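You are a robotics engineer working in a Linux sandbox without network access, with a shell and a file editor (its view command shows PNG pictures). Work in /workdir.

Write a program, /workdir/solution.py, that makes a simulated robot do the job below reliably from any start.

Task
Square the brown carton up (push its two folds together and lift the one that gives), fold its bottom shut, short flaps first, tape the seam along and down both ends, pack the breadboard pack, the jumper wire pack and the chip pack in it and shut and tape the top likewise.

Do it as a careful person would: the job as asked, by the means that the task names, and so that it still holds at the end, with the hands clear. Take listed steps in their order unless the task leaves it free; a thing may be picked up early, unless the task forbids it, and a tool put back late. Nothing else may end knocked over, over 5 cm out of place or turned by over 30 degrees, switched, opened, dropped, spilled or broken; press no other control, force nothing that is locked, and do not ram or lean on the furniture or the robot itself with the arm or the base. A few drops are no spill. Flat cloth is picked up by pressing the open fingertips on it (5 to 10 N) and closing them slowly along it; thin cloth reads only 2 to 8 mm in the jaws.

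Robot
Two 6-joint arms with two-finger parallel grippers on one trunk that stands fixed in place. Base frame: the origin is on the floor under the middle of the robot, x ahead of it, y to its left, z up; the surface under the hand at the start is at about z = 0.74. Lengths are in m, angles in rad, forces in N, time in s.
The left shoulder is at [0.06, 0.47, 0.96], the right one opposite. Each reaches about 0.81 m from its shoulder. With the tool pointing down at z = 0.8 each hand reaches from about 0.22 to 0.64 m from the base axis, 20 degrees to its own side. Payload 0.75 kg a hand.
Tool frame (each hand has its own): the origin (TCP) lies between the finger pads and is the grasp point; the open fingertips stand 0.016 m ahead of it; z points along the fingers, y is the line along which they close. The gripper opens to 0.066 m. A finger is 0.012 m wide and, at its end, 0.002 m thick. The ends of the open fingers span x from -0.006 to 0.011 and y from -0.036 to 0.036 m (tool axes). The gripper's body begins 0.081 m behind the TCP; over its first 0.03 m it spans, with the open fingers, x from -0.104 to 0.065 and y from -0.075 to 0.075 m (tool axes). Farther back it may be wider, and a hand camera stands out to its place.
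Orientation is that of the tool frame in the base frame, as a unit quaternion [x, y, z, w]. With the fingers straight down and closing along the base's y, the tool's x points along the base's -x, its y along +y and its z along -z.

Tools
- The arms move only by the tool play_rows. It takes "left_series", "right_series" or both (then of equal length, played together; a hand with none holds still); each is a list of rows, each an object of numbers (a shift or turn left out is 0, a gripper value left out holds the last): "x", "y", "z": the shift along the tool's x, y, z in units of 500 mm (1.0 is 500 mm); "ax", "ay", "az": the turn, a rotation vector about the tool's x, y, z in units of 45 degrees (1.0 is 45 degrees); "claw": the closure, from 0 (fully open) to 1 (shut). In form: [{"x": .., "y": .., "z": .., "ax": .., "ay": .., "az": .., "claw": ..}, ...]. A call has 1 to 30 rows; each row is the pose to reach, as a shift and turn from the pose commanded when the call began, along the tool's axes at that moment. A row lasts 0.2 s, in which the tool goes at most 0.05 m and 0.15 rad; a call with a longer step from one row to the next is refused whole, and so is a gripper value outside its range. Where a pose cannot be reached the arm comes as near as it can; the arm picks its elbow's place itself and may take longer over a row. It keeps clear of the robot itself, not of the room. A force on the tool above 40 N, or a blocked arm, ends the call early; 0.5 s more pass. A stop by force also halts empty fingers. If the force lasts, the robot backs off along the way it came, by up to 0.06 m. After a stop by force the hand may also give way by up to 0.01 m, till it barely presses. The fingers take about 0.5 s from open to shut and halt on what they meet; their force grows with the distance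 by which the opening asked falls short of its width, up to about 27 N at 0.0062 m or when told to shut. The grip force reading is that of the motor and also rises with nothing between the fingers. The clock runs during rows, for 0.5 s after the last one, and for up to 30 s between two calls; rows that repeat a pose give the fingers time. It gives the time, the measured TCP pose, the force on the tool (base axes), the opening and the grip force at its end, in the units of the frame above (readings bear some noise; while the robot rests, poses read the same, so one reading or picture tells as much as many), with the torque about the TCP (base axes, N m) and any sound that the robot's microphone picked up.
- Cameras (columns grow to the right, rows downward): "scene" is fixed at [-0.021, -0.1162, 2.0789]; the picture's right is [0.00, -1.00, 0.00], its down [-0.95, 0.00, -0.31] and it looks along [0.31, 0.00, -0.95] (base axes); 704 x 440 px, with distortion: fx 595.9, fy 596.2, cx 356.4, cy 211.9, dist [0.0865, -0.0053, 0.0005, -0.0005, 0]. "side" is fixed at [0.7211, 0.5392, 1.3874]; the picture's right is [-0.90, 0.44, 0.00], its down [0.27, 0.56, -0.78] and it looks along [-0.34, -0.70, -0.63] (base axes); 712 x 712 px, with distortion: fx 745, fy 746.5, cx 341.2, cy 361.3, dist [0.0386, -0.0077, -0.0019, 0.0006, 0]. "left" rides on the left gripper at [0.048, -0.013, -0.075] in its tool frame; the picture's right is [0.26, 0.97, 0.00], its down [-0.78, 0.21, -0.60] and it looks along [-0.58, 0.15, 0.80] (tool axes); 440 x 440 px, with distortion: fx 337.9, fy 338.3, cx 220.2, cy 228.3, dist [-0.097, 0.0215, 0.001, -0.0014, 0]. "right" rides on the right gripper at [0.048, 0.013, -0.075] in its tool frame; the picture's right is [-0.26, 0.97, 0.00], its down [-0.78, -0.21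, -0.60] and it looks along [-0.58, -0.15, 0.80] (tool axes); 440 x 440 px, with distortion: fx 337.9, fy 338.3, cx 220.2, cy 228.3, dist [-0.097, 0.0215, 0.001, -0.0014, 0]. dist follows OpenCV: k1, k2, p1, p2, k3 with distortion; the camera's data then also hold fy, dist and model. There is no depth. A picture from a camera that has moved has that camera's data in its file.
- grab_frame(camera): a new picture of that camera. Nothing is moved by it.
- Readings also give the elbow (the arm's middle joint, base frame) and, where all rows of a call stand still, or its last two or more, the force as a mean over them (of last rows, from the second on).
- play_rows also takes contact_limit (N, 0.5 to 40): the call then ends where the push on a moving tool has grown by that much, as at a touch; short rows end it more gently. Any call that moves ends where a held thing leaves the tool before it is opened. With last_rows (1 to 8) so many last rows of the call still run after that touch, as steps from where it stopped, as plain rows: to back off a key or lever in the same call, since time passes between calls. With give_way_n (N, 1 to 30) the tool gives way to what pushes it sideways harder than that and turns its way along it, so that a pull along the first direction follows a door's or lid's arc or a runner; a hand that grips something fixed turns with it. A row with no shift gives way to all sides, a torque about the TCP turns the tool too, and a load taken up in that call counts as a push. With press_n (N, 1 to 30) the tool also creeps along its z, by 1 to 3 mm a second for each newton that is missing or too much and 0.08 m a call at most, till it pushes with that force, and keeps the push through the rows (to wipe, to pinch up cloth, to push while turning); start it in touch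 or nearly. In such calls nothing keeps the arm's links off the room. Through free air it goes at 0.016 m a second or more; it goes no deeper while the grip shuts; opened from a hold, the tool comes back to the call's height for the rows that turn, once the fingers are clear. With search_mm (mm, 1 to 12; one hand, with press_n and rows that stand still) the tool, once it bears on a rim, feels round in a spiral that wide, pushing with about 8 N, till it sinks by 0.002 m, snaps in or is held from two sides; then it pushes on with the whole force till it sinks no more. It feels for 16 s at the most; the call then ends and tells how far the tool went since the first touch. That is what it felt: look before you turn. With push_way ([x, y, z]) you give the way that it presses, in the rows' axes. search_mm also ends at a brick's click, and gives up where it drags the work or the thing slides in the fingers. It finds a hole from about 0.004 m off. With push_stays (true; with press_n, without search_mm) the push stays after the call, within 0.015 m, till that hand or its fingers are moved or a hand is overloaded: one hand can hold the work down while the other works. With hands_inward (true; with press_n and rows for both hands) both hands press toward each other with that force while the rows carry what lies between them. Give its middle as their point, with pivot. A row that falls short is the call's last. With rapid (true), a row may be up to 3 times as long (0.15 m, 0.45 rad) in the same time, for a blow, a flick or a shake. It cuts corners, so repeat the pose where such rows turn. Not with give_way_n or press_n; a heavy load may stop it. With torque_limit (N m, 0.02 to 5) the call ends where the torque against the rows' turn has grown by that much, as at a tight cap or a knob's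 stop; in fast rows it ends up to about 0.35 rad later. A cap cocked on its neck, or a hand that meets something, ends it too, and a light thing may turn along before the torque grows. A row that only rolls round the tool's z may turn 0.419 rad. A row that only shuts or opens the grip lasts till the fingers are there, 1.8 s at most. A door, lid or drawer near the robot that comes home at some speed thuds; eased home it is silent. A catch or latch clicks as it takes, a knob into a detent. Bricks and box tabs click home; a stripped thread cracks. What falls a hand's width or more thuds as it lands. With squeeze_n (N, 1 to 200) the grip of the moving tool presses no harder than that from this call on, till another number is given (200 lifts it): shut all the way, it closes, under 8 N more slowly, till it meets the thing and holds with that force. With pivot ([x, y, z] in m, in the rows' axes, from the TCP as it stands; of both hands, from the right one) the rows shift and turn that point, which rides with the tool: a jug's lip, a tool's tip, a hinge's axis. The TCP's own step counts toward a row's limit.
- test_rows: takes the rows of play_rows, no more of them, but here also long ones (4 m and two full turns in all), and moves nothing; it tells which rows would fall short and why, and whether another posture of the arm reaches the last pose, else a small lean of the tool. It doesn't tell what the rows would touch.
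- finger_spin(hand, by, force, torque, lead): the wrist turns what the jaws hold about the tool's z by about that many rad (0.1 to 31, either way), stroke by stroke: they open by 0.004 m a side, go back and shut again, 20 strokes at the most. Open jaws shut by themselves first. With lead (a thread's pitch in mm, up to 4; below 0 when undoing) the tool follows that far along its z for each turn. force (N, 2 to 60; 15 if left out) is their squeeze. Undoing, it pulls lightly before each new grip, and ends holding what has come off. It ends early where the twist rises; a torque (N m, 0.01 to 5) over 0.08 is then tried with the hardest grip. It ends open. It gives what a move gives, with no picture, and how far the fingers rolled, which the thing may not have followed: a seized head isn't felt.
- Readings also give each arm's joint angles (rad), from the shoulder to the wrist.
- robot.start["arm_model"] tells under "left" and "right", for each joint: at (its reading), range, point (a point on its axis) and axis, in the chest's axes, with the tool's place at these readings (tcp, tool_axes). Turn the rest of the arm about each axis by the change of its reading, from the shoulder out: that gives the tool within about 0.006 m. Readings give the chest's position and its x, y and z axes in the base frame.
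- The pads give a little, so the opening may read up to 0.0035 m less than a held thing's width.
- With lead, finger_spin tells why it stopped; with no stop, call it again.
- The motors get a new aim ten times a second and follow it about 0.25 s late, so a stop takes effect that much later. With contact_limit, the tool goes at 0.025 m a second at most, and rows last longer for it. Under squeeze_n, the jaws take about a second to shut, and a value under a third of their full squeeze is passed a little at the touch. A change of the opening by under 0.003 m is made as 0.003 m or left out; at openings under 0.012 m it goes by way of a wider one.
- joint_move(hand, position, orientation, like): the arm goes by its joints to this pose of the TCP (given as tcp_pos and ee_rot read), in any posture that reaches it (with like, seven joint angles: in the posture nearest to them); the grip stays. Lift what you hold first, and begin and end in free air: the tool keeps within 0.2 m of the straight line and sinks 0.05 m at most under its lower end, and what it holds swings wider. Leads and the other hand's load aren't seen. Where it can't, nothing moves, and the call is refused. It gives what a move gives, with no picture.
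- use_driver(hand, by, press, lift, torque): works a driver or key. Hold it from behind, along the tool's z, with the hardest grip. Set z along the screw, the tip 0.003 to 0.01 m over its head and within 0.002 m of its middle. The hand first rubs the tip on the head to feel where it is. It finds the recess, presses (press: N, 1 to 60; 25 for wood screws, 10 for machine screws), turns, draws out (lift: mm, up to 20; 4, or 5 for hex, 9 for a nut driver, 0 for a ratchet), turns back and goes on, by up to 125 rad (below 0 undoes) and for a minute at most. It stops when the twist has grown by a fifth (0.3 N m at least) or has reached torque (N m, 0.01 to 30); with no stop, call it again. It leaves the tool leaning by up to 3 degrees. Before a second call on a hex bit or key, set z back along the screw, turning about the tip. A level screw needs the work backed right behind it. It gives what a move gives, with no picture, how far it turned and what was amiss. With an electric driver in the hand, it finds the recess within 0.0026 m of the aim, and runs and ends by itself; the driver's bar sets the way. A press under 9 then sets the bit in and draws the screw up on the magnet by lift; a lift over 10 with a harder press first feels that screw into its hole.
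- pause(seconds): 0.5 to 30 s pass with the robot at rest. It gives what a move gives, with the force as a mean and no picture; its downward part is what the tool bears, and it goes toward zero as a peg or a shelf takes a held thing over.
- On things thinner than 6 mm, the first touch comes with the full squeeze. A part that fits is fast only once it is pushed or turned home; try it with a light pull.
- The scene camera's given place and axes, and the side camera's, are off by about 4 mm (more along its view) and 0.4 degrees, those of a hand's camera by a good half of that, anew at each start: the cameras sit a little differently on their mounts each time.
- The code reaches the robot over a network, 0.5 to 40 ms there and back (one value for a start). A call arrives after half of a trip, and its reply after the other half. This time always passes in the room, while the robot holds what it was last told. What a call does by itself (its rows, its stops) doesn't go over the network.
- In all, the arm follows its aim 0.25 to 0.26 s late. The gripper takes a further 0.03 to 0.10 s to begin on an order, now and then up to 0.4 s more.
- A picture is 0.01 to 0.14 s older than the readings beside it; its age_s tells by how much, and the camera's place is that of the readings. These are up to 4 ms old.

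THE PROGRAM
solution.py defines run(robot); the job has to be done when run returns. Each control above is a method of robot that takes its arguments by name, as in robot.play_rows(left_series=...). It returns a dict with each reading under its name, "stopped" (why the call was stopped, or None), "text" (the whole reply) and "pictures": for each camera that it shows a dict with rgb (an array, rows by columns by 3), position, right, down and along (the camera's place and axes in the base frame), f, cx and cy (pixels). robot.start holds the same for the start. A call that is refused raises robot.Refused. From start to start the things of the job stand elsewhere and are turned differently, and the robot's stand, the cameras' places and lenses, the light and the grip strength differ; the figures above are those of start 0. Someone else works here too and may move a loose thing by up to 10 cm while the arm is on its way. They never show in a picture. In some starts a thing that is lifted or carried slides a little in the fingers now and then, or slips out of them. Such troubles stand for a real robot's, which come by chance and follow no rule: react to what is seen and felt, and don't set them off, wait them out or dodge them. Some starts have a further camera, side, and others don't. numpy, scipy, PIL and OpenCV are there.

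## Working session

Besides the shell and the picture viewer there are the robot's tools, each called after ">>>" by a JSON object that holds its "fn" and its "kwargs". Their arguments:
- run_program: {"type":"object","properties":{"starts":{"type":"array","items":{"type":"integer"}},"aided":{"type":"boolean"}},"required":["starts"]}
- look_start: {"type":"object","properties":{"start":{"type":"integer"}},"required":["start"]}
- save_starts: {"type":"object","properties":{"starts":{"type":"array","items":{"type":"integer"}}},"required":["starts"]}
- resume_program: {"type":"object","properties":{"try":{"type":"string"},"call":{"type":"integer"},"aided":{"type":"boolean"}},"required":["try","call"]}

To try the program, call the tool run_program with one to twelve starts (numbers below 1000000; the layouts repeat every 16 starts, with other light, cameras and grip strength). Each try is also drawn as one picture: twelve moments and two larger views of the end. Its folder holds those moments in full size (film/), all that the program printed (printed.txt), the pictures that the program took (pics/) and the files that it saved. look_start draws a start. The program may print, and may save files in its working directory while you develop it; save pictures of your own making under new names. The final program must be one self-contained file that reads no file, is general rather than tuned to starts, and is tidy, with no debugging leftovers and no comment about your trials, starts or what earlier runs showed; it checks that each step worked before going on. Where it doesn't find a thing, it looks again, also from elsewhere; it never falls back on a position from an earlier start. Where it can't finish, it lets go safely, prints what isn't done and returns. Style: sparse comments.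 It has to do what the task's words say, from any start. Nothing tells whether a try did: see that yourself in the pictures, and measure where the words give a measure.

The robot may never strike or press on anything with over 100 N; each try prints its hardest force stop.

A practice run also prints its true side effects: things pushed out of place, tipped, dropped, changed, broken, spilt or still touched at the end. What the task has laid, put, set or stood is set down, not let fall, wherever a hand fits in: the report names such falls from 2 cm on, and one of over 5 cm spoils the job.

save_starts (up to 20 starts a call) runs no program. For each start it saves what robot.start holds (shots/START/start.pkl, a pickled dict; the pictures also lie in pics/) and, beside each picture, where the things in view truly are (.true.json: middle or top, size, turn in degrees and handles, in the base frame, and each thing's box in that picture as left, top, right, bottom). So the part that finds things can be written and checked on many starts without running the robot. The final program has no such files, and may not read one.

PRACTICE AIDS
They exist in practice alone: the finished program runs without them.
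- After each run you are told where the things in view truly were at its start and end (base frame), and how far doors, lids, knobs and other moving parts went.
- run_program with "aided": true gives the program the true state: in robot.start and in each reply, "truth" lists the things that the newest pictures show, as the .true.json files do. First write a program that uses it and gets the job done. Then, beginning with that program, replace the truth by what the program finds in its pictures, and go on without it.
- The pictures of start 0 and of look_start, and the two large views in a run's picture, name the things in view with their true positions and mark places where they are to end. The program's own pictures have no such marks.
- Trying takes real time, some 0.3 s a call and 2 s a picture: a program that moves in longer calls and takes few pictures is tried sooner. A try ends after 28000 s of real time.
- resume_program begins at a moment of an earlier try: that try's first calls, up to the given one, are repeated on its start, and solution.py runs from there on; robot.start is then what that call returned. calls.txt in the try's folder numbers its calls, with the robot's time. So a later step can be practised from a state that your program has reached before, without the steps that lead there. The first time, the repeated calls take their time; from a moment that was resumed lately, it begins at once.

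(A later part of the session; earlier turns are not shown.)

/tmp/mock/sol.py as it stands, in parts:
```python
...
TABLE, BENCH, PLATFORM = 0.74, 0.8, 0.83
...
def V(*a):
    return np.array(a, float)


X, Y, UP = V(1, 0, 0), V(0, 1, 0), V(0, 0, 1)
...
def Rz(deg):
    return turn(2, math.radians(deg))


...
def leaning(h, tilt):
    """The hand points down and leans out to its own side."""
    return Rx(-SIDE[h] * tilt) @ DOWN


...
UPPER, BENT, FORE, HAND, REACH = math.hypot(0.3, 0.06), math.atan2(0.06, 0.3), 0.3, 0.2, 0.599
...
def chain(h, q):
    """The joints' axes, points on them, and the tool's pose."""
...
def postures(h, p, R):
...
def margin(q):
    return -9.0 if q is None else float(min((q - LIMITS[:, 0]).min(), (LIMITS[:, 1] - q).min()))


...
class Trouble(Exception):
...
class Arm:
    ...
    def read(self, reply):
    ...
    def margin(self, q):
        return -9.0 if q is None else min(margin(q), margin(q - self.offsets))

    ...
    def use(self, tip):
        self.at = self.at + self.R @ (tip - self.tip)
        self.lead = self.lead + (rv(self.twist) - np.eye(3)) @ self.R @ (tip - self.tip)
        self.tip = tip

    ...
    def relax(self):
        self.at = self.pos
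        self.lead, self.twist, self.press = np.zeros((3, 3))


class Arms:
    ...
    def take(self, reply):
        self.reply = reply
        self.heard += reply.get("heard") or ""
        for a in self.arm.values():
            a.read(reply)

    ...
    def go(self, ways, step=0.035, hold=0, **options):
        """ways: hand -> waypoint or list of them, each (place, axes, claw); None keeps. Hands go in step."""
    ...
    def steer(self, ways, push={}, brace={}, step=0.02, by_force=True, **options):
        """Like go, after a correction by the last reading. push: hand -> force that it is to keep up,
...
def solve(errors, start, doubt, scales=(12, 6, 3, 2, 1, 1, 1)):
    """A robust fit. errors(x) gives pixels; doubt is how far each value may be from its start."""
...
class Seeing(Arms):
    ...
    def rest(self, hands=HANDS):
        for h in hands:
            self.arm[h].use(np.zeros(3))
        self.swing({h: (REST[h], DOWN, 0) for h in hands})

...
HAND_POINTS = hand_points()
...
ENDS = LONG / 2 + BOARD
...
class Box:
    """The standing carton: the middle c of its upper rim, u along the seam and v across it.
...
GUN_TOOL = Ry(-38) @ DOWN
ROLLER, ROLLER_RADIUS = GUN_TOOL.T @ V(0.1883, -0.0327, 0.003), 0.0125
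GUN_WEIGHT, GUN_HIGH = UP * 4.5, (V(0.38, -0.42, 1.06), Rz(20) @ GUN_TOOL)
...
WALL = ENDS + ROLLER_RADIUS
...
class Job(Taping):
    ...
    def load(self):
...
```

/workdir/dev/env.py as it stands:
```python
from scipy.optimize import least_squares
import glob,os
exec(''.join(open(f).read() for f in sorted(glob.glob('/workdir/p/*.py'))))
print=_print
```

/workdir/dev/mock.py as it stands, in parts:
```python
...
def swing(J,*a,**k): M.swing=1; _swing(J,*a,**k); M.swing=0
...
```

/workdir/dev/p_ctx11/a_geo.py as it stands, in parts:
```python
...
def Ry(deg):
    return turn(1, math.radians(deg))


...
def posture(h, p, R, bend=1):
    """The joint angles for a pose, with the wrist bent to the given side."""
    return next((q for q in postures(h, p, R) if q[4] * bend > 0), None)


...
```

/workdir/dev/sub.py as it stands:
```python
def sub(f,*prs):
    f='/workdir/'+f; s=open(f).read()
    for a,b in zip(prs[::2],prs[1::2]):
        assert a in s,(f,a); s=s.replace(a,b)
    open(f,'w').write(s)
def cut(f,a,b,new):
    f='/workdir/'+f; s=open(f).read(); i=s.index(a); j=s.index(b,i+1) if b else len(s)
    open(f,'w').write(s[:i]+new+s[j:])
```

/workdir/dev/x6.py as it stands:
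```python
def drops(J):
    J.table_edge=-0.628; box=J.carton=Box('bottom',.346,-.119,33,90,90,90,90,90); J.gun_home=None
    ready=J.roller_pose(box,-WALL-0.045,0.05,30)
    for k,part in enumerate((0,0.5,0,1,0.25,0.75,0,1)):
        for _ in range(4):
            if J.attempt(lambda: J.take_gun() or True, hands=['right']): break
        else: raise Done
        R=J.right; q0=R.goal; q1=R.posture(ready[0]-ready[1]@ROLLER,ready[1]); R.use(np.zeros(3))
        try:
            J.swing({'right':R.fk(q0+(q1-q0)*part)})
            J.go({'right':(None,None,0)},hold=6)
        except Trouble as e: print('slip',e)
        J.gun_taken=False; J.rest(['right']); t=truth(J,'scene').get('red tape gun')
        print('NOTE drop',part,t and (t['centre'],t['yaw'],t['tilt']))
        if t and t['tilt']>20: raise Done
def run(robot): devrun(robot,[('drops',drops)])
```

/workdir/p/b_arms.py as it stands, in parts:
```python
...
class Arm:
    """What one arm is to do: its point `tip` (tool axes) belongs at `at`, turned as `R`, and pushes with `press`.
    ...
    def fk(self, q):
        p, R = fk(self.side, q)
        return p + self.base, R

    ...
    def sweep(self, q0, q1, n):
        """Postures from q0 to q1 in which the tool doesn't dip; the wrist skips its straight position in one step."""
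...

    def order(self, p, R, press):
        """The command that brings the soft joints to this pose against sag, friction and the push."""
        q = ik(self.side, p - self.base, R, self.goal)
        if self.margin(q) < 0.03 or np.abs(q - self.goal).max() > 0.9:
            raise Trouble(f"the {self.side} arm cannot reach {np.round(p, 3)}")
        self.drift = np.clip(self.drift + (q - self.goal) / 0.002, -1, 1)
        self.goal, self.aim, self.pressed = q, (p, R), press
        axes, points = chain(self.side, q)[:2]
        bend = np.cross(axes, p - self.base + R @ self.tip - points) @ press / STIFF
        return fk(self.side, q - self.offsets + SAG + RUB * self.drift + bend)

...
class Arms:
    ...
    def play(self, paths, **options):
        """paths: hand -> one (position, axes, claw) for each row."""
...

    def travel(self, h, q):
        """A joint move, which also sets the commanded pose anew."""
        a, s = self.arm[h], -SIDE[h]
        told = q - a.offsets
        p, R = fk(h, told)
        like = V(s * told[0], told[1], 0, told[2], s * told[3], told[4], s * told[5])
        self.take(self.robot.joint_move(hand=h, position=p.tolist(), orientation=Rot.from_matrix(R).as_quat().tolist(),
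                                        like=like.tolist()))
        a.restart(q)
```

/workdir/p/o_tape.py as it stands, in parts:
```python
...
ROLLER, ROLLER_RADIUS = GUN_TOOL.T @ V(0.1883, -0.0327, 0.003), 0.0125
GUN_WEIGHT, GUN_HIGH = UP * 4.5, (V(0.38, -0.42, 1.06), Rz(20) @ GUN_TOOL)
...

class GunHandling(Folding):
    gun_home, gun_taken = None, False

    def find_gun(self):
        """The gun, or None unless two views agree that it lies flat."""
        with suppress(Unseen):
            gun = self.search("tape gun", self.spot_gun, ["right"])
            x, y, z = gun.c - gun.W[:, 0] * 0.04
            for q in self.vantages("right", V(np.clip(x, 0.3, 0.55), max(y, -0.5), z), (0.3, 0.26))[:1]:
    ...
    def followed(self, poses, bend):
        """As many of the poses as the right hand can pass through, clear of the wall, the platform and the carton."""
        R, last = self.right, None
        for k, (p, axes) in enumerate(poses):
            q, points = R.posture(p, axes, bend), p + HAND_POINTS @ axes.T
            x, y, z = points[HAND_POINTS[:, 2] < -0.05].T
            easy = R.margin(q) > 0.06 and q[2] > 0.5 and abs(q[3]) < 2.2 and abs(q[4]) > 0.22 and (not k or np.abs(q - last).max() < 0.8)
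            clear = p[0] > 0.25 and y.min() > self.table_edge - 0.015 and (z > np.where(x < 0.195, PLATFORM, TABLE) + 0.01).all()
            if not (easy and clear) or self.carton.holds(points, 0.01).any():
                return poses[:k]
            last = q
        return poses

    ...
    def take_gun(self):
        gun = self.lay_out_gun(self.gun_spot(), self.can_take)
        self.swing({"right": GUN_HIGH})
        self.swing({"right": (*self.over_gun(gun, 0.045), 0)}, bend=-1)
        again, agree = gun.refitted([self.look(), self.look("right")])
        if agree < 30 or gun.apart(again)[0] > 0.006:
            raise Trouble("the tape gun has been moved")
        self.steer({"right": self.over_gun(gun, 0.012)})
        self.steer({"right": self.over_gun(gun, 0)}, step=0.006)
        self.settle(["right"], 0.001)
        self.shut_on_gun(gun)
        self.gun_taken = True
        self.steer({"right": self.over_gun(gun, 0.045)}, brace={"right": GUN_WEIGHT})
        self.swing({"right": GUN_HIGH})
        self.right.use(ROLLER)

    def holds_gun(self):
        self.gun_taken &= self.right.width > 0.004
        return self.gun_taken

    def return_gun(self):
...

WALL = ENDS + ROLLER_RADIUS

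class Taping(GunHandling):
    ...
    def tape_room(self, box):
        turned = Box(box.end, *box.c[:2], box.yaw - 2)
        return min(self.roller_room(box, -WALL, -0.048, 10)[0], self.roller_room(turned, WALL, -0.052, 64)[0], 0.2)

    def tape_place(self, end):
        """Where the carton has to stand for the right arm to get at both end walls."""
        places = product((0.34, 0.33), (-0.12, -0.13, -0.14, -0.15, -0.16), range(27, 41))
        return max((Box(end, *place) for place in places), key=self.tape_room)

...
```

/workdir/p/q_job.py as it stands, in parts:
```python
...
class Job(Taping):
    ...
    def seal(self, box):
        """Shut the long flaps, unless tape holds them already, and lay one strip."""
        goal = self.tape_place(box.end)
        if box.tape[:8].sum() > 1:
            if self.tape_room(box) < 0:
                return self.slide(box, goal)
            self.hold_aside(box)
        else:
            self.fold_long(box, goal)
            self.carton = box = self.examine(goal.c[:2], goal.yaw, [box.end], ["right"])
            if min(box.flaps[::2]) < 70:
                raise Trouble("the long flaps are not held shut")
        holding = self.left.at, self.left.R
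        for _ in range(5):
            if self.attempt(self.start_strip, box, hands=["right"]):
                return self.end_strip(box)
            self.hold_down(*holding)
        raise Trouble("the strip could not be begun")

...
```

```bash
cd /workdir && cat > dev/leanmap.py <<'E'
exec(open('/workdir/dev/env.py').read())
def room(box,u,z,lean):
    at=box.at(u,0,z+0.002); R=box.W@np.column_stack([-UP,-Y,-X])@Rz(lean)@GUN_TOOL; p=at-R@ROLLER
    best=(-9,None)
    for q in postures('right',p,R):
        m=min(margin(q),q[2]-0.43,abs(q[4])-0.12)
        if m>best[0]: best=(m,q)
    P=p+HAND_POINTS@R.T; x,y,zz=P.T
    floor=np.where(x<0.195,PLATFORM,np.where(y>0.22,BENCH,TABLE))
    return best[0],best[1],(zz-floor).min(),p
if __name__=='__main__':
  for end in ('bottom','top'):
    print(end)
    for x,y in ((0.34,-0.13),(0.4,-0.13),(0.34,-0.22),(0.42,-0.22),(0.36,0.0)):
      for yaw in (-30,-15,0,15,30,45):
        b=Box(end,x,y,yaw); s=''
        for side,ls in ((-1,range(-70,21,10)),(1,range(50,101,10))):
            for l in ls:
                m,q,c,p=room(b,side*WALL,-0.048,l)
                s+= '.' if m<0.1 else 'c' if c<0.01 else '+' if q[4]>0 else '-'
            s+=' | '
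        print(x,y,f'{yaw:4}',s,end='   ' if yaw in(-30,-15,15,30) else '\n')
E
python3 dev/leanmap.py
```

```text
bottom
0.34 -0.13  -30 ..++++++++ | ...... |    0.34 -0.13  -15 ...+++++++ | ...... |    0.34 -0.13    0 ++++.+++++ | ...... | 
0.34 -0.13   15 ++++++++++ | ...... |    0.34 -0.13   30 +++++++.++ | ++.... |    0.34 -0.13   45 +++++++++- | ++++c. | 
0.4 -0.13  -30 ..++++++++ | ...... |    0.4 -0.13  -15 ..++++++++ | ...... |    0.4 -0.13    0 ++++.+++++ | ...... | 
0.4 -0.13   15 ++++++++++ | ...... |    0.4 -0.13   30 ++++++++-+ | ++.... |    0.4 -0.13   45 +++++++++- | ++++c. | 
0.34 -0.22  -30 ....++++++ | ...... |    0.34 -0.22  -15 c+++++++++ | ...... |    0.34 -0.22    0 +++++-++++ | ...... | 
0.34 -0.22   15 ++++++++++ | ++.... |    0.34 -0.22   30 ++++++++.+ | ++++c. |    0.34 -0.22   45 ++++++++++ | ++++cc | 
0.42 -0.22  -30 ...+++++++ | ...... |    0.42 -0.22  -15 ++++.+++++ | ...... |    0.42 -0.22    0 ++++++++++ | ...... | 
0.42 -0.22   15 +++++++.++ | ++.... |    0.42 -0.22   30 +++++++++- | ++++c. |    0.42 -0.22   45 ++++++++++ | ++++cc | 
0.36 0.0  -30 c+++++++++ | ...... |    0.36 0.0  -15 c+++++++++ | ...... |    0.36 0.0    0 ---+++++++ | ...... | 
0.36 0.0   15 ++++.+++++ | ...... |    0.36 0.0   30 ++++++++++ | ...... |    0.36 0.0   45 +++++++.-+ | ...... | 
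top
0.34 -0.13  -30 c..+++++++ | ...... |    0.34 -0.13  -15 ....++++++ | ...... |    0.34 -0.13    0 cc++.+++++ | ...... | 
0.34 -0.13   15 +++++..+++ | ...... |    0.34 -0.13   30 +++++++.++ | ++.... |    0.34 -0.13   45 ++++++++.+ | ++cc.. | 
0.4 -0.13  -30 c..+++++++ | ...... |    0.4 -0.13  -15 c..+++++++ | ...... |    0.4 -0.13    0 +++++.++++ | ...... | 
0.4 -0.13   15 ++++++.+++ | ...... |    0.4 -0.13   30 +++++++.++ | ++.... |    0.4 -0.13   45 ++++++++.. | ++cc.. | 
0.34 -0.22  -30 c...++++++ | ...... |    0.34 -0.22  -15 cc...+++++ | ...... |    0.34 -0.22    0 cc++++++++ | ...... | 
0.34 -0.22   15 +++++++.++ | ++.... |    0.34 -0.22   30 ++++++++.+ | ++cc.. |    0.34 -0.22   45 +++++++++. | ++ccc. | 
0.42 -0.22  -30 ....++++++ | ...... |    0.42 -0.22  -15 cc++.+++++ | ...... |    0.42 -0.22    0 ++++++.+++ | ...... | 
0.42 -0.22   15 +++++++.++ | ++.... |    0.42 -0.22   30 ++++++++.. | ++cc.. |    0.42 -0.22   45 .++++++++. | ++ccc. | 
0.36 0.0  -30 cc++++++++ | ...... |    0.36 0.0  -15 cc++++++++ | ...... |    0.36 0.0    0 cc--++++++ | ...... | 
0.36 0.0   15 ++-++.++++ | ...... |    0.36 0.0   30 +++++..+++ | ...... |    0.36 0.0   45 +++++++.++ | ...... | 
```

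```bash
cd /workdir && cat > dev/t1.py <<'E'
exec(open('/workdir/dev/leanmap.py').read().split("if __name__")[0])
np.set_printoptions(precision=2,suppress=True,linewidth=150)
for b in (Box('bottom',0.34,-0.13,33),Box('bottom',0.36,-0.2,35)):
  print(b.c,b.yaw)
  for u,z,lean in ((-WALL,-0.048,-50),(-WALL,-0.048,-20),(-WALL,-0.048,6),(-WALL,0.02,18),(-0.045,0.0125,14),(0.03,0.0125,16),(0.1,0.0125,24),(WALL,0,50),(WALL,-0.045,65),(WALL,-0.045,80)):
    at=b.at(u,0,z+0.002); R=b.W@np.column_stack([-UP,-Y,-X])@Rz(lean)@GUN_TOOL; p=at-R@ROLLER
    qs=postures('right',p,R)
    print(f'{u:6.3f} {lean:4}',*qs,p-R[:,2]*HAND)
E
python3 dev/t1.py; sed -n 1,16p p/e_packs.py
python3 - <<'E'
import glob,pickle,numpy as np
G={}
for f in sorted(glob.glob('/workdir/runs/0[67]*/log.pkl')):
    try: L=pickle.load(open(f,'rb'))
    except Exception: continue
    g=[e[2]['right_grip_force'] for e in L if e[0]=='move' and 0.021<e[2].get('right_width',0)<0.023 and e[2]['right_grip_force']>12]
    if len(g)>5: G[int(f.split('start')[1].split('/')[0])]=round(float(np.median(g)),1)
print(dict(sorted(G.items())))
E
```

```text
[ 0.34 -0.13  0.91] 33
-0.116  -50 [-0.17  0.25  2.03  1.42  1.1   1.95] [-0.17  0.25  2.03 -1.72 -1.1  -1.2 ] [ 0.42 -0.53  1.04]
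-0.116  -20 [ 0.15 -0.15  2.12  1.07  0.63  2.16] [ 0.15 -0.15  2.12 -2.07 -0.63 -0.99] [ 0.35 -0.43  1.15]
-0.116    6 [ 0.64 -0.27  2.13 -0.3   0.39 -2.9 ] [ 0.64 -0.27  2.13  2.84 -0.39  0.24] [ 0.27 -0.31  1.18]
-0.116   18 [ 0.87 -0.27  1.92 -0.67  0.73 -2.67] [ 0.87 -0.27  1.92  2.48 -0.73  0.47] [ 0.24 -0.26  1.24]
-0.045   14 [ 1.04 -0.21  1.87 -0.74  0.8  -2.46] [ 1.04 -0.21  1.87  2.4  -0.8   0.68] [ 0.21 -0.22  1.24]
 0.030   16 [ 1.26 -0.05  1.72 -0.86  0.98 -2.28] [ 1.26 -0.05  1.72  2.28 -0.98  0.86] [ 0.16 -0.14  1.23]
 0.100   24 [ 1.47  0.22  1.4  -0.95  1.24 -2.26] [ 1.47  0.22  1.4   2.19 -1.24  0.89] [ 0.1  -0.05  1.22]
 0.116   50 [ 1.63  0.69  0.93 -1.16  1.57 -2.5 ] [ 1.63  0.69  0.93  1.98 -1.57  0.64] [0.03 0.07 1.14]
 0.116   65 [ 1.67  1.    0.72 -1.29  1.67 -2.61] [ 1.67  1.    0.72  1.85 -1.67  0.53] [0.   0.11 1.03]
 0.116   80 [-0.02  0.14  0.96]
[ 0.36 -0.2   0.91] 35
-0.116  -50 [-0.31  0.38  1.82  1.29  1.25  2.  ] [-0.31  0.38  1.82 -1.85 -1.25 -1.14] [ 0.45 -0.6   1.04]
-0.116  -20 [-0.08 -0.06  2.02  1.08  0.85  2.  ] [-0.08 -0.06  2.02 -2.06 -0.85 -1.14] [ 0.38 -0.5   1.15]
-0.116    6 [ 0.34 -0.3   2.16  0.38  0.41  2.55] [ 0.34 -0.3   2.16 -2.76 -0.41 -0.6 ] [ 0.3  -0.38  1.18]
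-0.116   18 [ 0.6  -0.37  2.01 -0.33  0.59 -3.12] [ 0.6  -0.37  2.01  2.81 -0.59  0.03] [ 0.26 -0.33  1.24]
-0.045   14 [ 0.8  -0.36  2.01 -0.51  0.65 -2.8 ] [ 0.8  -0.36  2.01  2.63 -0.65  0.34] [ 0.23 -0.29  1.24]
 0.030   16 [ 1.11 -0.26  1.93 -0.78  0.84 -2.43] [ 1.11 -0.26  1.93  2.36 -0.84  0.71] [ 0.18 -0.22  1.23]
 0.100   24 [ 1.4  -0.03  1.73 -0.96  1.11 -2.26] [ 1.4  -0.03  1.73  2.18 -1.11  0.88] [ 0.12 -0.13  1.22]
 0.116   50 [ 1.61  0.37  1.46 -1.18  1.44 -2.33] [ 1.61  0.37  1.46  1.96 -1.44  0.82] [ 0.04 -0.02  1.14]
 0.116   65 [ 1.67  0.65  1.38 -1.29  1.54 -2.32] [ 1.67  0.65  1.38  1.85 -1.54  0.82] [0.01 0.03 1.03]
 0.116   80 [ 1.7   0.87  1.23 -1.39  1.66 -2.46] [ 1.7   0.87  1.23  1.75 -1.66  0.69] [-0.01  0.05  0.96]


# Handling the packs

def hand_points():
    """Points of the open hand, in tool axes: fingers, crossbar, housing, camera stalk and wrist."""
    boxes = [((0.002, s * (0.0345 + 0.15 * d), 0.016 - d), (0.017 + 0.6 * d, 0.003 + 0.3 * d, 0))
             for s in (1, -1) for d in np.arange(0, 0.07, 0.01)]
    boxes += [((0, 0, -0.093), (0.06, 0.15, 0.03)), ((-0.07, 0, -0.12), (0.076, 0.05, 0.043)),
              ((0.048, 0, -0.08), (0.034, 0.045, 0.018)), ((0, 0, -0.16), (0.07, 0.07, 0.1))]
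    return np.vstack([V(*middle) + np.array(list(product(np.linspace(-0.5, 0.5, 2 + 5 * (size[2] > 0)), repeat=3))) * size
                      for middle, size in boxes])


HAND_POINTS = hand_points()
CARRY_HEIGHT, HOVER, HANDY = 0.89, V(0.02, 0, -0.075), V(0.46, 0.12)
{7: 21.9, 16: 32.9, 17: 33.0, 18: 33.0, 19: 33.0, 20: 33.0, 21: 23.0, 23: 24.9, 24: 22.0, 25: 27.0, 26: 32.1, 27: 20.1, 28: 32.0, 31: 33.0, 32: 30.9}
```

```bash
cd /workdir
cat > dev/t1.py <<'E'
exec(open('/workdir/dev/env.py').read())
np.set_printoptions(precision=2,suppress=True,linewidth=150)
def rm(b,u,z,lean,bend,cant=0):
    at=b.at(u,0,z+0.002); R=b.W@Ry(cant)@np.column_stack([-UP,-Y,-X])@Rz(lean)@GUN_TOOL; p=at-R@ROLLER
    q=posture('right',p,R,bend); P=p+HAND_POINTS@R.T; x,y,zz=P.T
    return q,(zz-np.where(x<0.195,PLATFORM,TABLE)).min(),y.min()
def ok(r): q,c,_=r; return q is not None and min(margin(q),q[2]-0.43)>0.1 and c>0.005
for end in ('bottom','top'):
  print(end)
  for x,y in ((0.34,-0.13),(0.35,-0.17),(0.38,-0.17),(0.42,-0.17),(0.38,-0.2),(0.42,-0.22),(0.46,-0.22)):
    s=f'{x} {y}: '
    for yaw in (25,32,39,46):
        b=Box(end,x,y,yaw)
        ym=rm(b,-WALL-0.03,-0.047,-50,1)[2]
        q=rm(b,-0.096,0.0125,14,-1)[0]
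        L=[max([l for l in range(40,100,2) if ok(rm(b,WALL,-0.043,l,-1,c))],default=0) for c in (0,8,-8)]
        s+=f'| {yaw} y{ym:.2f} q4 {q[3]:.2f} L{L[0]},{L[1]},{L[2]} '
    print(s)
E
python3 dev/t1.py; grep -n "PLATFORM" p/a_geo.py
```

```text
bottom
0.34 -0.13: | 25 y-0.60 q4 2.37 L50,42,56 | 32 y-0.59 q4 2.50 L68,60,68 | 39 y-0.57 q4 2.70 L82,82,80 | 46 y-0.55 q4 2.95 L88,88,84 
0.35 -0.17: | 25 y-0.64 q4 2.46 L64,62,62 | 32 y-0.63 q4 2.63 L80,84,72 | 39 y-0.61 q4 2.87 L88,88,82 | 46 y-0.59 q4 -3.12 L88,88,84 
0.38 -0.17: | 25 y-0.64 q4 2.51 L68,62,68 | 32 y-0.63 q4 2.71 L84,84,80 | 39 y-0.61 q4 2.97 L88,88,84 | 46 y-0.59 q4 -3.03 L88,88,84 
0.42 -0.17: | 25 y-0.64 q4 2.59 L68,58,70 | 32 y-0.63 q4 2.81 L84,84,82 | 39 y-0.61 q4 3.08 L88,88,84 | 46 y-0.59 q4 -2.94 L88,88,84 
0.38 -0.2: | 25 y-0.67 q4 2.60 L76,80,72 | 32 y-0.66 q4 2.83 L88,88,80 | 39 y-0.64 q4 3.11 L88,88,84 | 46 y-0.62 q4 -2.90 L88,88,84 
0.42 -0.22: | 25 y-0.69 q4 2.76 L86,88,82 | 32 y-0.68 q4 3.02 L88,88,84 | 39 y-0.66 q4 -2.98 L88,88,84 | 46 y-0.64 q4 -2.74 L88,88,84 
0.46 -0.22: | 25 y-0.69 q4 2.84 L84,86,84 | 32 y-0.68 q4 3.11 L88,90,90 | 39 y-0.66 q4 -2.92 L88,88,84 | 46 y-0.64 q4 -2.70 L88,88,84 
top
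0.34 -0.13: | 25 y-0.60 q4 2.18 L54,48,56 | 32 y-0.59 q4 2.28 L64,62,64 | 39 y-0.57 q4 2.47 L68,72,66 | 46 y-0.55 q4 2.82 L68,72,66 
0.35 -0.17: | 25 y-0.64 q4 2.24 L64,64,64 | 32 y-0.63 q4 2.40 L68,72,66 | 39 y-0.61 q4 2.70 L68,72,66 | 46 y-0.59 q4 -3.11 L68,72,66 
0.38 -0.17: | 25 y-0.64 q4 2.29 L64,62,66 | 32 y-0.63 q4 2.49 L68,72,66 | 39 y-0.61 q4 2.85 L68,72,66 | 46 y-0.59 q4 -2.96 L68,72,66 
0.42 -0.17: | 25 y-0.64 q4 2.36 L64,62,64 | 32 y-0.63 q4 2.62 L68,72,66 | 39 y-0.61 q4 3.03 L68,72,66 | 46 y-0.59 q4 -2.81 L68,72,66 
0.38 -0.2: | 25 y-0.67 q4 2.36 L68,72,66 | 32 y-0.66 q4 2.64 L68,72,66 | 39 y-0.64 q4 3.08 L68,72,66 | 46 y-0.62 q4 -2.74 L68,72,66 
0.42 -0.22: | 25 y-0.69 q4 2.54 L70,74,66 | 32 y-0.68 q4 2.94 L68,72,66 | 39 y-0.66 q4 -2.87 L68,72,66 | 46 y-0.64 q4 -2.53 L68,72,66 
0.46 -0.22: | 25 y-0.69 q4 2.66 L76,76,74 | 32 y-0.68 q4 3.08 L70,74,66 | 39 y-0.66 q4 -2.78 L68,72,66 | 46 y-0.64 q4 -2.50 L68,72,66 
15:TABLE, BENCH, PLATFORM = 0.74, 0.8, 0.83
```

```bash
cd /workdir && cp -r p dev/p_ctx12 && python3 - <<'E'
exec(open('dev/sub.py').read())
sub('p/b_arms.py','''    def order(self, p, R, press):''','''    def holding(self, q, at):
        """The posture with the wrist of q that has the tip at this place."""
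        for _ in range(6):
            axes, points, p, R = chain(self.side, q)
            tip = p + R @ self.tip
            q = q + np.r_[np.linalg.solve(np.cross(axes, tip - points)[:3].T, at - self.base - tip), 0, 0, 0]
        return q

    def order(self, p, R, press):''',
'''    def travel(self, h, q):''','''    def bend_over(self, h, at, R, bend):
        """Bend the wrist over to its other side, while the tip goes straight to its new place."""
        a = self.arm[h]
        way = a.sweep(a.goal, a.posture(at - R @ a.tip, R, bend), 16)
        self.play({h: [(*a.fk(a.holding(q, tip)), None) for q, tip in zip(way, np.linspace(a.at, at, len(way)))]})
        a.at, a.R = at, R

    def travel(self, h, q):''')
E
cat > dev/t1.py <<'E'
exec(open('/workdir/dev/env.py').read())
np.set_printoptions(precision=2,suppress=True,linewidth=150)
a=Arm.__new__(Arm); a.side='right'; a.offsets=np.zeros(6); a.base=np.zeros(3); a.tip=ROLLER
U0=np.column_stack([-UP,-Y,-X])
def pose(b,u,z,lean): return b.at(u,0,z+0.002), b.W@U0@Rz(lean)@GUN_TOOL
def Q(at,R,bend): return a.posture(at-R@ROLLER,R,bend)
for end in ('bottom','top'):
  b=Box(end,0.34,-0.13,41)
  for l0,l1 in ((-25,14),(-35,22)):
    p0=pose(b,-WALL,0.022,l0); p1=pose(b,-0.1,0.022,l1)
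    way=a.sweep(Q(*p0,1),Q(*p1,-1),16); print(end,l0,l1)
    for q,t in list(zip(way,np.linspace(p0[0],p1[0],len(way))))[::4]:
        q=a.holding(q,t); G=b.W.T@fk('right',q)[1]@GUN_TOOL.T; ax=-G[:,2]
        print(q,'yaw %.0f cant %.0f lean %.0f'%(np.degrees(math.atan2(ax[1],ax[0])),np.degrees(math.asin(ax[2])),np.degrees(math.atan2(-G[1,0],-G[2,0]))))
a.tip=np.zeros(3); qh=a.posture(*GUN_HIGH); print('high',qh)
GP=np.array([GUN_TOOL.T@V(*x) for x in ((0.2,-0.033,0.003),(0.084,0.082,0),(-0.104,0,0))])
for nm,q1 in (('ready',Q(*pose(b,-WALL-0.04,0.03,-45),1)),('exit',Q(*pose(b,WALL+0.028,0.07,15),-1))):
    print(nm,q1)
    for q in a.sweep(qh,q1,6):
        p,R=fk('right',q); print('  ',(p+GP@R.T).ravel(),(p+HAND_POINTS@R.T)[:,1].min().round(2))
E
python3 dev/t1.py
```

```text
bottom -25 14
[ 0.07 -0.13  1.94  1.09  0.85  2.17] yaw -3 cant 5 lean -23
[ 0.22 -0.49  2.37  1.55  0.46  1.62] yaw -7 cant 21 lean -8
[ 0.53 -0.6   2.45  2.    0.07  1.08] yaw -5 cant 24 lean 5
[ 0.68 -0.56  2.36  2.23 -0.13  0.81] yaw -3 cant 20 lean 9
[ 0.78 -0.33  2.01  2.68 -0.52  0.26] yaw -1 cant 5 lean 14
bottom -35 22
[-0.01 -0.04  1.92  1.2   0.96  2.14] yaw -4 cant 5 lean -31
[ 0.17 -0.46  2.36  1.54  0.52  1.67] yaw -9 cant 20 lean -11
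[ 0.52 -0.6   2.44  1.88  0.08  1.19] yaw -5 cant 24 lean 5
[ 0.7  -0.57  2.37  2.05 -0.14  0.96] yaw -2 cant 20 lean 11
[ 0.91 -0.33  2.03  2.39 -0.58  0.49] yaw -0 cant 5 lean 20
top -25 14
[ 0.09 -0.04  2.06  1.23  0.76  1.94] yaw -2 cant 3 lean -22
[ 0.24 -0.3   2.36  1.6   0.45  1.51] yaw -5 cant 13 lean -9
[ 0.5  -0.4   2.43  1.97  0.14  1.08] yaw -3 cant 15 lean 3
[ 0.65 -0.38  2.36  2.16 -0.07  0.87] yaw -2 cant 12 lean 8
[ 0.76 -0.27  2.17  2.53 -0.32  0.44] yaw -0 cant 3 lean 13
top -35 22
[0.   0.07 2.01 1.3  0.89 1.94] yaw -3 cant 3 lean -31
[ 0.19 -0.26  2.32  1.55  0.52  1.6 ] yaw -6 cant 12 lean -13
[ 0.49 -0.39  2.41  1.79  0.14  1.26] yaw -3 cant 14 lean 2
[ 0.66 -0.39  2.37  1.92 -0.07  1.09] yaw -1 cant 12 lean 9
[ 0.88 -0.25  2.17  2.17 -0.42  0.75] yaw 0 cant 3 lean 20
high [ 0.04 -0.51  2.19  0.26  0.84 -0.42]
ready [-0.15  0.38  1.69  1.25  1.19  2.08]
   [ 0.6  -0.43  1.    0.49 -0.33  1.07  0.3  -0.4   1.06] -0.51
   [ 0.58 -0.46  0.92  0.54 -0.36  1.04  0.34 -0.36  1.08] -0.54
   [ 0.54 -0.44  0.85  0.57 -0.38  1.    0.4  -0.35  1.1 ] -0.55
   [ 0.48 -0.39  0.81  0.58 -0.4   0.94  0.47 -0.35  1.11] -0.54
   [ 0.44 -0.31  0.82  0.56 -0.39  0.89  0.54 -0.38  1.1 ] -0.56
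   [ 0.44 -0.24  0.87  0.55 -0.36  0.87  0.6  -0.42  1.06] -0.56
exit [ 1.48  0.09  1.58  2.26 -1.03  0.93]
   [ 0.62 -0.3   1.17  0.48 -0.22  1.18  0.33 -0.33  1.1 ] -0.45
   [ 0.64 -0.25  1.22  0.5  -0.17  1.28  0.34 -0.21  1.16] -0.38
   [ 0.65 -0.29  1.25  0.52 -0.2   1.3   0.36 -0.21  1.17] -0.39
   [ 0.65 -0.33  1.28  0.52 -0.23  1.32  0.38 -0.22  1.18] -0.4
   [ 0.62 -0.2   1.19  0.51 -0.16  1.3   0.33 -0.12  1.22] -0.32
   [ 0.56 -0.13  1.1   0.5  -0.13  1.25  0.31 -0.06  1.26] -0.26
   [ 0.44 -0.06  0.99  0.44 -0.1   1.15  0.28 -0.01  1.25] -0.19
   [ 0.25 -0.02  0.9   0.3  -0.08  1.04  0.22  0.01  1.21] -0.14
```

```bash
cd /workdir && python3 - <<'E'
exec(open('dev/sub.py').read())
s=open('p/o_tape.py').read()
i=s.index('WALL = ENDS + ROLLER_RADIUS'); 
s=s[:i]+'''WALL, TAPE_AT = ENDS + ROLLER_RADIUS, V(0.34, -0.135, 40)
LEFT_LEAN = 82


class Taping(GunHandling):
    def roller_pose(self, box, u, z, lean):
        """The gun over the seam, leaning back by `lean` or as far as there is room; z counts from the shut flaps."""
        at, R = box.at(u, 0, z + 0.002), box.W @ np.column_stack([-UP, -Y, -X]) @ Rz(lean) @ GUN_TOOL
        q, points = self.right.posture(at - R @ ROLLER, R, -1), at + (HAND_POINTS - ROLLER) @ R.T
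        if lean > 50 and not (self.right.margin(q) > 0.1 and q[2] > 0.55 and off_ground(points, 0.005)):
            return self.roller_pose(box, u, z, lean - 2)
        return at, R

    def roll(self, box, u, z, lean, ahead=0.0, down=0.0, step=0.008):
        """Move the roller, pressing with these forces; tells whether the tape was heard to take."""
        before = self.heard.count("rip")
        self.steer({"right": self.roller_pose(box, u, z, lean)}, brace={"right": GUN_WEIGHT + box.u * ahead - UP * down}, step=step)
        if not self.holds_gun():
            raise Trouble("the tape gun has slipped out")
        return self.heard.count("rip") > before

    def run_wall(self, box, side, lean, heights):
        """Roll along an end wall, going deeper wherever the tape isn't heard to take."""
        depth = 0.001
        for z in heights:
            for _ in range(3):
                if self.roll(box, side * (WALL - depth), z, lean, -side * 4.5) or depth > 0.012:
                    break
                depth += 0.003

    def hold_aside(self, box):
        """The left hand leaves the seam and holds the carton by the far flap."""
        L = self.left
        L.relax()
        self.go({"left": [(L.at + UP * 0.012,), (L.at + UP * 0.03 + box.u * 0.06,)]}, 0.012)
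        L.use(V(0.011, 0, 0.016))
        spot = box.at(0.05, 0.05, 0.005)
        self.swing({"left": (spot + UP * 0.03, box.W @ Rz(-65) @ leaning("left", 45) @ Rz(90), 1)})
        self.steer({"left": (spot + UP * 0.006,)})
        self.steer({"left": (spot,)}, {"left": -UP * 16}, by_force=False)

    def start_strip(self, box):
        """Fetch the gun and run the tape up the right end. The gun points at the wall, so that it can't pry the jaws."""
        self.take_gun()
        self.swing({"right": self.roller_pose(box, -WALL - 0.04, 0.07, -45)})
        self.roll(box, -WALL - 0.025, -0.047, -52, step=0.02)
        self.roll(box, -WALL - 0.008, -0.047, -52)
        self.run_wall(box, -1, -52, (-0.047, -0.028, -0.009))
        return True

    def end_strip(self, box):
        """Run the tape along the seam and down the left end, cut it, and put the gun back."""
        L = self.left
        self.roll(box, -WALL, 0.024, -28)
        self.bend_over("right", *self.roller_pose(box, 0.004 - ENDS, 0.026, 14), -1)
        self.roll(box, 0.008 - ENDS, 0.022, 14)
        self.roll(box, 0.008 - ENDS, ROLLER_RADIUS, 14, 1, 6)
        self.roll(box, -0.045, ROLLER_RADIUS, 12, 1, 7)
        self.hold_aside(box)
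        self.roll(box, 0.03, ROLLER_RADIUS, 12, 2, 7)
        self.roll(box, ENDS - 0.006, ROLLER_RADIUS, 14, 2, 7)
        self.roll(box, WALL - 0.004, 0.016, 50)
        self.roll(box, WALL + 0.004, -0.004, LEFT_LEAN)
        self.roll(box, WALL + 0.004, -0.008, LEFT_LEAN)
        self.run_wall(box, 1, LEFT_LEAN, (-0.012, -0.029, -0.046))
        self.roll(box, WALL + 0.014, -0.038, 66)
        for z, lean, step in ((-0.02, 54, 0.006), (0.02, 36, 0.009), (0.07, 15, 0.012)):
            self.roll(box, WALL + 0.028, z, lean, step=step)
        self.roll(box, -0.04, 0.1, 15, step=0.025)
        L.relax()
        self.go({"left": [(L.at + UP * 0.015,), (L.at + UP * 0.05 + box.u * 0.09 + box.v * 0.07,)]}, 0.015)
        self.rest(["left"])
        self.return_gun()
'''
s=s.replace('''            x, y, z = points[HAND_POINTS[:, 2] < -0.05].T
''','''            body = points[HAND_POINTS[:, 2] < -0.05]
''').replace("y.min() > self.table_edge - 0.015 and (z > np.where(x < 0.195, PLATFORM, TABLE) + 0.01).all()","body[:, 1].min() > self.table_edge - 0.015 and off_ground(body, 0.01)")
s=s.replace('''class GunHandling(Folding):''','''def off_ground(points, room):
    return (points[:, 2] > np.where(points[:, 0] < 0.195, PLATFORM, TABLE) + room).all()


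class GunHandling(Folding):''')
open('p/o_tape.py','w').write(s)
sub('p/q_job.py','goal = self.tape_place(box.end)','goal = Box(box.end, *TAPE_AT)','if self.tape_room(box) < 0:','if np.linalg.norm(box.c - goal.c) > 0.02 or abs(box.yaw - goal.yaw) > 4:')
E
sed -n 35,47p p/z_dev.py; cat dev/x5.py | tail -5; python3 dev/mock.py dev/x5.py 11 fast 2>&1 | tail -12 | cut -c1-220
```

```text
def gtell(J, box, u, z, lean):
    T = truth(J); g = T.get('red tape gun'); R = J.right; s = f'<{u*1e3:.0f},{z*1e3:.0f},{lean}@{J.robot.n}>'; b = T.get('brown carton')
    if g and g['centre'][2] > 0.78:
        from scipy.optimize import least_squares
        c = V(*g['centre']); hd = V(*g['handles'][0]) - c; R0 = R.axes @ GUN_TOOL.T; y = math.radians(g['yaw'])
        def res(x):
            G = rv(x) @ R0
            return np.r_[(G @ V(-0.0935, -0.0175, 0) - hd) / 0.0005, (math.degrees(math.acos(np.clip(G[2, 2], -1, 1))) - g['tilt']) / 0.4, (G[1, 0] * math.cos(y) - G[0, 0] * math.sin(y)) / 0.01, x / 0.2]
        G = rv(least_squares(res, np.zeros(3)).x) @ R0
        s += ' ro ' + ff(box.W.T @ (c + G @ V(0.141, -0.05, 0) - box.at(0, 0, 0.002)), 1e3) + ' sl ' + ff(np.degrees(rlog(R0.T @ G)))
    s += f' e {ff(box.W.T @ (R.pos - R.at), 1e3)} P {ff(box.W.T @ R.push)} w{R.width*1e4-200:.0f}'
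    if b and truebox(T) is not None: t = truebox(T); s += f' | {ff(box.W.T @ (t[:3] - box.c), 1e3)} {t[3]:.0f}'
    print(s)
UNTIL='close2'
def run(robot): devrun(robot,STAGES[:[n for n,f in STAGES].index(UNTIL)+1])
11 t=733 calls 435 pics 94 Not 340,-135 40.0 Not 340,-135 40.0 end_strip:rlean=-42@228 end_strip:rsing=6@228
```

```bash
cd /workdir && grep -n "Not\|lean\|sing" dev/mock.py | cut -c1-260
```

```text
28:        if like is None: s.low(h[0]+'sing',abs(q[4])+getattr(s,'swing',0),0.17); s.low(h[0]+'jump',-np.abs(q-q0).max(),-0.45)
30:        p,R=s.true(h); s.low(h[0]+'lim',s.J.arm[h].margin(q+s.J.arm[h].offsets),0.06); s.low(h[0]+'lean',-np.linalg.norm(rlog(s.J.arm[h].aim[1].T@s.J.arm[h].R))*0.0573,-0.003)
123:    o=o.getvalue(); print(n,f"t={M.r['time_s']:.0f} calls {M.calls} pics {M.pics}",*[l for l in o.splitlines() if l.startswith(('EXC','Not','!!'))],' '.join(f'{k}={v*(100 if k[-3:] in("ing","lim","ump") else 1000):.0f}@{n}' for k,(v,n) in M.warn.items()))
```

```bash
cd /workdir && sed "s/UNTIL='close2'/UNTIL='close'/" dev/x5.py > dev/x6.py && ./mk dev/x6.py 78.27 close
```

```text
resume 078_start27 212
```

>>> {"fn": "resume_program", "kwargs": {"try": "078_start27", "call": 212, "aided": true}}

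```text
start 27: the program ran to its end; ended at 471 s after 111 calls; force stops 0; side effects: none; picture: runs/081_start27/film.png
truly, at the start (base frame, m): brown carton middle [0.411, -0.099, 0.742], turned -104.0 degrees; breadboard pack middle [0.571, 0.13, 0.75], turned 115.0 degrees; brown carton inside top [0.368, -0.089, 0.813], turned -104.0 degrees; jumper wire pack middle [0.364, 0.147, 0.753], turned -15.0 degrees; chip pack middle [0.248, 0.061, 0.752], turned 123.0 degrees; brown carton back wall middle [0.378, -0.235, 0.751], turned to 178.0 degrees (shut 90.0, open 0.0); brown carton back bottom flap middle [0.294, -0.215, 0.751], turned to 0.0 degrees (shut 90.0, open 0.0); brown carton back top flap middle [0.462, -0.255, 0.751], turned to 0.0 degrees (shut 90.0, open 0.0); brown carton front bottom flap middle [0.327, -0.079, 0.742], turned to 0.0 degrees (shut 90.0, open 0.0); brown carton left wall middle [0.418, -0.07, 0.748], turned to 2.0 degrees (shut 90.0, open 0.0); brown carton left bottom flap middle [0.338, -0.05, 0.748], turned to 0.0 degrees (shut 90.0, open 0.0); brown carton front top flap middle [0.495, -0.119, 0.742], turned to 0.0 degrees (shut 90.0, open 0.0); brown carton left top flap middle [0.498, -0.089, 0.748], turned to 0.0 degrees (shut 90.0, open 0.0); red tape gun middle [0.363, -0.434, 0.769], turned 8.0 degrees; red meter lead middle [0.57, 0.408, 0.806]; black meter lead middle [0.576, 0.406, 0.806]
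truly, at the end (base frame, m): brown carton middle [0.29, -0.17, 0.861], turned -51.0 degrees; breadboard pack middle [0.378, 0.563, 0.81], turned -180.0 degrees; brown carton inside top [0.346, -0.125, 0.906], turned -51.0 degrees; jumper wire pack middle [0.376, 0.477, 0.813], turned 0.0 degrees; chip pack middle [0.374, 0.391, 0.812], turned 180.0 degrees; red tape gun middle [0.372, -0.438, 0.769], turned 5.0 degrees; brown carton right bottom flap middle [0.39, -0.178, 0.908], turned to 90.0 degrees (shut 90.0, open 0.0); brown carton front bottom flap middle [0.317, -0.147, 0.912], turned to 90.2 degrees (shut 90.0, open 0.0); brown carton right wall middle [0.411, -0.207, 0.861], turned to 87.2 degrees (shut 90.0, open 0.0); brown carton left wall middle [0.284, -0.048, 0.861], turned to 87.2 degrees (shut 90.0, open 0.0); brown carton left bottom flap middle [0.305, -0.077, 0.908], turned to 90.0 degrees (shut 90.0, open 0.0); brown carton back bottom flap middle [0.378, -0.107, 0.912], turned to 90.3 degrees (shut 90.0, open 0.0); brown carton front top flap middle [0.29, -0.17, 0.775], turned to 0.1 degrees (shut 90.0, open 0.0); brown carton right top flap middle [0.411, -0.207, 0.779], turned to -0.0 degrees (shut 90.0, open 0.0); brown carton left top flap middle [0.284, -0.048, 0.779], turned to 0.0 degrees (shut 90.0, open 0.0); red meter lead middle [0.57, 0.408, 0.806]
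truly, parts that move: brown carton back wall turns from 90 (shut) to 0 (open) degrees: 178 at the start, 45 to 178 on the way, 92.8 at the end; brown carton back bottom flap turns from 90 (shut) to 0 (open) degrees: 0 at the start, -0.4 to 90.4 on the way, 90.3 at the end; brown carton back top flap turns from 90 (shut) to 0 (open) degrees: 0 at the start, -2.5 to 5 on the way, 1 at the end; brown carton front bottom flap turns from 90 (shut) to 0 (open) degrees: 0 at the start, -0.6 to 90.3 on the way, 90.2 at the end; brown carton left wall turns from 90 (shut) to 0 (open) degrees: 2 at the start, 2 to 135 on the way, 87.2 at the end; brown carton left bottom flap turns from 90 (shut) to 0 (open) degrees: 0 at the start, 0 to 132.3 on the way, 90 at the end; brown carton front top flap turns from 90 (shut) to 0 (open) degrees: 0 at the start, -3.6 to 6.5 on the way, 0.1 at the end; brown carton left top flap turns from 90 (shut) to 0 (open) degrees: 0 at the start, 0 to 0 on the way, 0 at the end
```

```bash
cd /workdir && cut -c1-120 runs/081_start27/dev.txt | head -60
```

```text
== close 212
    90,90,90,90:861 34,80,37,80:983 34,75,-6,75:1234 7,70,-4,70:1403 n507 0.97
[bottom] 350,-132 y37 s93 90,90,90,90 T.............. err -2,3,0 <@253> bbf=90 btf=4 fbf=90 ftf=-2 lbf=90 lw=87 rbf=90 |
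<gun@256> ('397,-420', 'y8 s1') true 363,-434,769 y8 t0 err -0,-2
<-141,-47,-52@272> ro -0,-135,-35 sl -0,-0,-0 e 3,5,13 P 1,0,3 w18 | 0,-3,-1 37
<-124,-47,-52@273> ro -2,-121,-47 sl 0,-0,-1 e 1,1,1 P -2,3,6 w18 | 0,-3,-1 37
~<-115,-47,-52@274> ro -8,-119,-56 sl -2,-1,3 e 1,0,2 P -1,7,6 w28 | 0,-3,-1 37
<-115,-28,-52@275> ro -13,-120,-48 sl -3,-2,5 e -1,4,-2 P -1,4,6 w33 | 0,-3,-1 37
<-112,-28,-52@276> ro -12,-120,-47 sl -3,-2,6 e -1,1,1 P -2,7,6 w33 | 0,-3,-1 37
<-109,-28,-52@277> ro -13,-120,-48 sl -3,-3,6 e 0,-0,2 P -3,7,5 w35 | 0,-3,-1 37
<-106,-9,-52@278> ro -16,-120,-35 sl -4,-4,7 e 0,-1,-2 P 0,4,7 w40 | 0,-3,-1 37
<-103,-9,-52@279> ro -18,-119,-33 sl -5,-4,7 e 1,-3,-0 P -3,7,5 w40 | 0,-3,-1 37
<-116,24,-28@280> ro 2,-118,14 sl -1,2,2 e 0,1,-1 P -0,0,7 w23 | 0,-3,-1 37
<-96,22,14@282> ro 1,-103,13 sl 0,1,1 e -0,-3,-4 P -3,-0,3 w21 | 0,-3,-1 37
~<-96,12,14@283> ro 1,-104,12 sl -0,1,2 e 2,-2,4 P 1,1,-9 w21 | 0,-3,-1 37
~<-45,12,12@284> ro -3,-68,11 sl -2,-1,4 e 3,-8,3 P 2,3,-8 w28 | 0,-3,-1 37
~~<30,12,12@289> ro -9,17,12 sl -3,-1,4 e 1,2,3 P 2,3,-9 w28 | -2,1,-1 37
~~<98,12,14@290> ro -11,82,13 sl -4,-2,4 e 1,-1,3 P 2,4,-8 w28 | -2,1,-1 37
<112,16,50@291> ro -10,104,11 sl 0,-0,1 e -4,-2,-2 P 3,4,3 w21 | -3,1,-1 37
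<120,-4,82@292> ro -9,117,-9 sl 1,-0,1 e -2,3,-2 P 3,5,4 w18 | -3,1,-1 37
<120,-8,82@293> ro -10,118,-18 sl 1,-1,1 e -2,2,-7 P -4,-10,6 w18 | -3,1,-1 37
~<115,-12,82@294> ro -10,113,-17 sl 3,-1,1 e -2,3,-1 P -3,-13,6 w18 | -0,-3,-1 38
<115,-29,82@295> ro -11,115,-52 sl 5,-4,-8 e 4,-8,8 P 2,2,3 w40 | -0,-3,-1 38
<112,-29,82@296> ro -15,115,-58 sl 5,-4,-8 e 1,-5,2 P -2,-8,5 w40 | -0,-3,-1 38
<109,-29,82@297> ro -16,114,-64 sl 5,-4,-8 e -0,-2,-4 P -5,-11,6 w40 | -0,-3,-1 38
<106,-46,82@298> ro -18,115,-72 sl 5,-4,-8 e -0,1,4 P 0,-1,3 w40 | -0,-3,-1 38
<103,-46,82@299> ro -19,115,-86 sl 6,-5,-10 e -0,2,-2 P -3,-11,5 w47 | -0,-3,-1 38
<130,-38,66@300> ro -20,147,-78 sl 7,-6,-10 e 0,-2,-6 P -4,-7,5 w47 | -0,-3,-1 38
<144,-20,54@301> ro -20,170,-52 sl 6,-5,-10 e -1,1,-3 P -2,-4,4 w47 | -0,-3,-1 38
<144,20,36@302> ro -6,172,1 sl 3,-1,-8 e 1,3,-1 P -3,-4,3 w42 | -0,-3,-1 38
snap<144,70,15@303> ro -6,165,63 sl 2,-1,-5 e 2,3,3 P -4,-4,2 w30 | -0,-3,-1 38
<-40,100,15@304> ro -7,-23,96 sl 1,-1,-5 e -0,1,4 P -3,-2,2 w30 | -1,-4,-1 38
    90,90,90,90:1426 30,81,51,80:1585 22,79,-7,75:2146 -14,-8,13,78:2996 n726 0.91
[bottom] 348,-126 y38 s95 90,90,90,90 T############## err 0,1,-1 <@319> bbf=90 fbf=90 lbf=90 lw=87 rbf=90 | 290,-170,861
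<gun@322> ('407,-425', 'y5 s1') true 372,-438,769 y5 t0 err -0,-1
```

```bash
cd /workdir
python3 - <<'E'
exec(open('dev/sub.py').read())
cut('p/o_tape.py','    def roll(self','    def hold_aside','''    def roll(self, box, u, z, lean, ahead=0.0, down=0.0, step=0.008):
        """Move the roller, pressing with these forces; tells whether the tape was heard to take.
        A gun that pries the jaws apart has its roller off its place, which is made up for."""
        before, (at, R) = self.heard.count("rip"), self.roller_pose(box, u, z, lean)
        pried = np.clip(self.right.width - self.gun_width, 0, 0.0025)
        at = at + pried * (5 * box.v + 11 * (box.u if down else UP))
        self.steer({"right": (at, R)}, brace={"right": GUN_WEIGHT + box.u * ahead - UP * down}, step=step)
        if not self.holds_gun():
            raise Trouble("the tape gun has slipped out")
        return self.heard.count("rip") > before

    def run_wall(self, box, side, lean, heights):
        """Press on an end wall till the tape is heard to take, and roll along it."""
        for depth in np.arange(-0.002, 0.011, 0.002):
            if self.roll(box, side * (WALL - depth), heights[0], lean, -side * 4.5):
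                break
        for z in heights[1:]:
            self.roll(box, side * (WALL - depth - 0.001), z, lean, -side * 4.5)

''')
sub('p/o_tape.py','        self.gun_taken = True\n','        self.gun_taken, self.gun_width = True, self.right.width\n',
'(-0.047, -0.028, -0.009)','(-0.046, -0.034, -0.02, -0.006)','(-0.012, -0.029, -0.046)','(-0.01, -0.02, -0.032, -0.046)',
'at, R = box.at(u, 0, z + 0.002)','at, R = box.at(u, 0.003 * (u > 0.08), z + 0.002)',
'''        self.roll(box, ENDS - 0.006, ROLLER_RADIUS, 14, 2, 7)
''','''        self.roll(box, ENDS - 0.008, ROLLER_RADIUS, 14, 2, 7)
''')
E
./mk dev/x5.py 81.27 flip 2>&1 | tail -1; python3 - <<'E'
import pickle
print([k for k in pickle.load(open('/workdir/runs/081_start27/marks.pkl','rb')) if not k.isdigit()])
E
```

```text
KeyError: 'flip'
['close', 'end']
```

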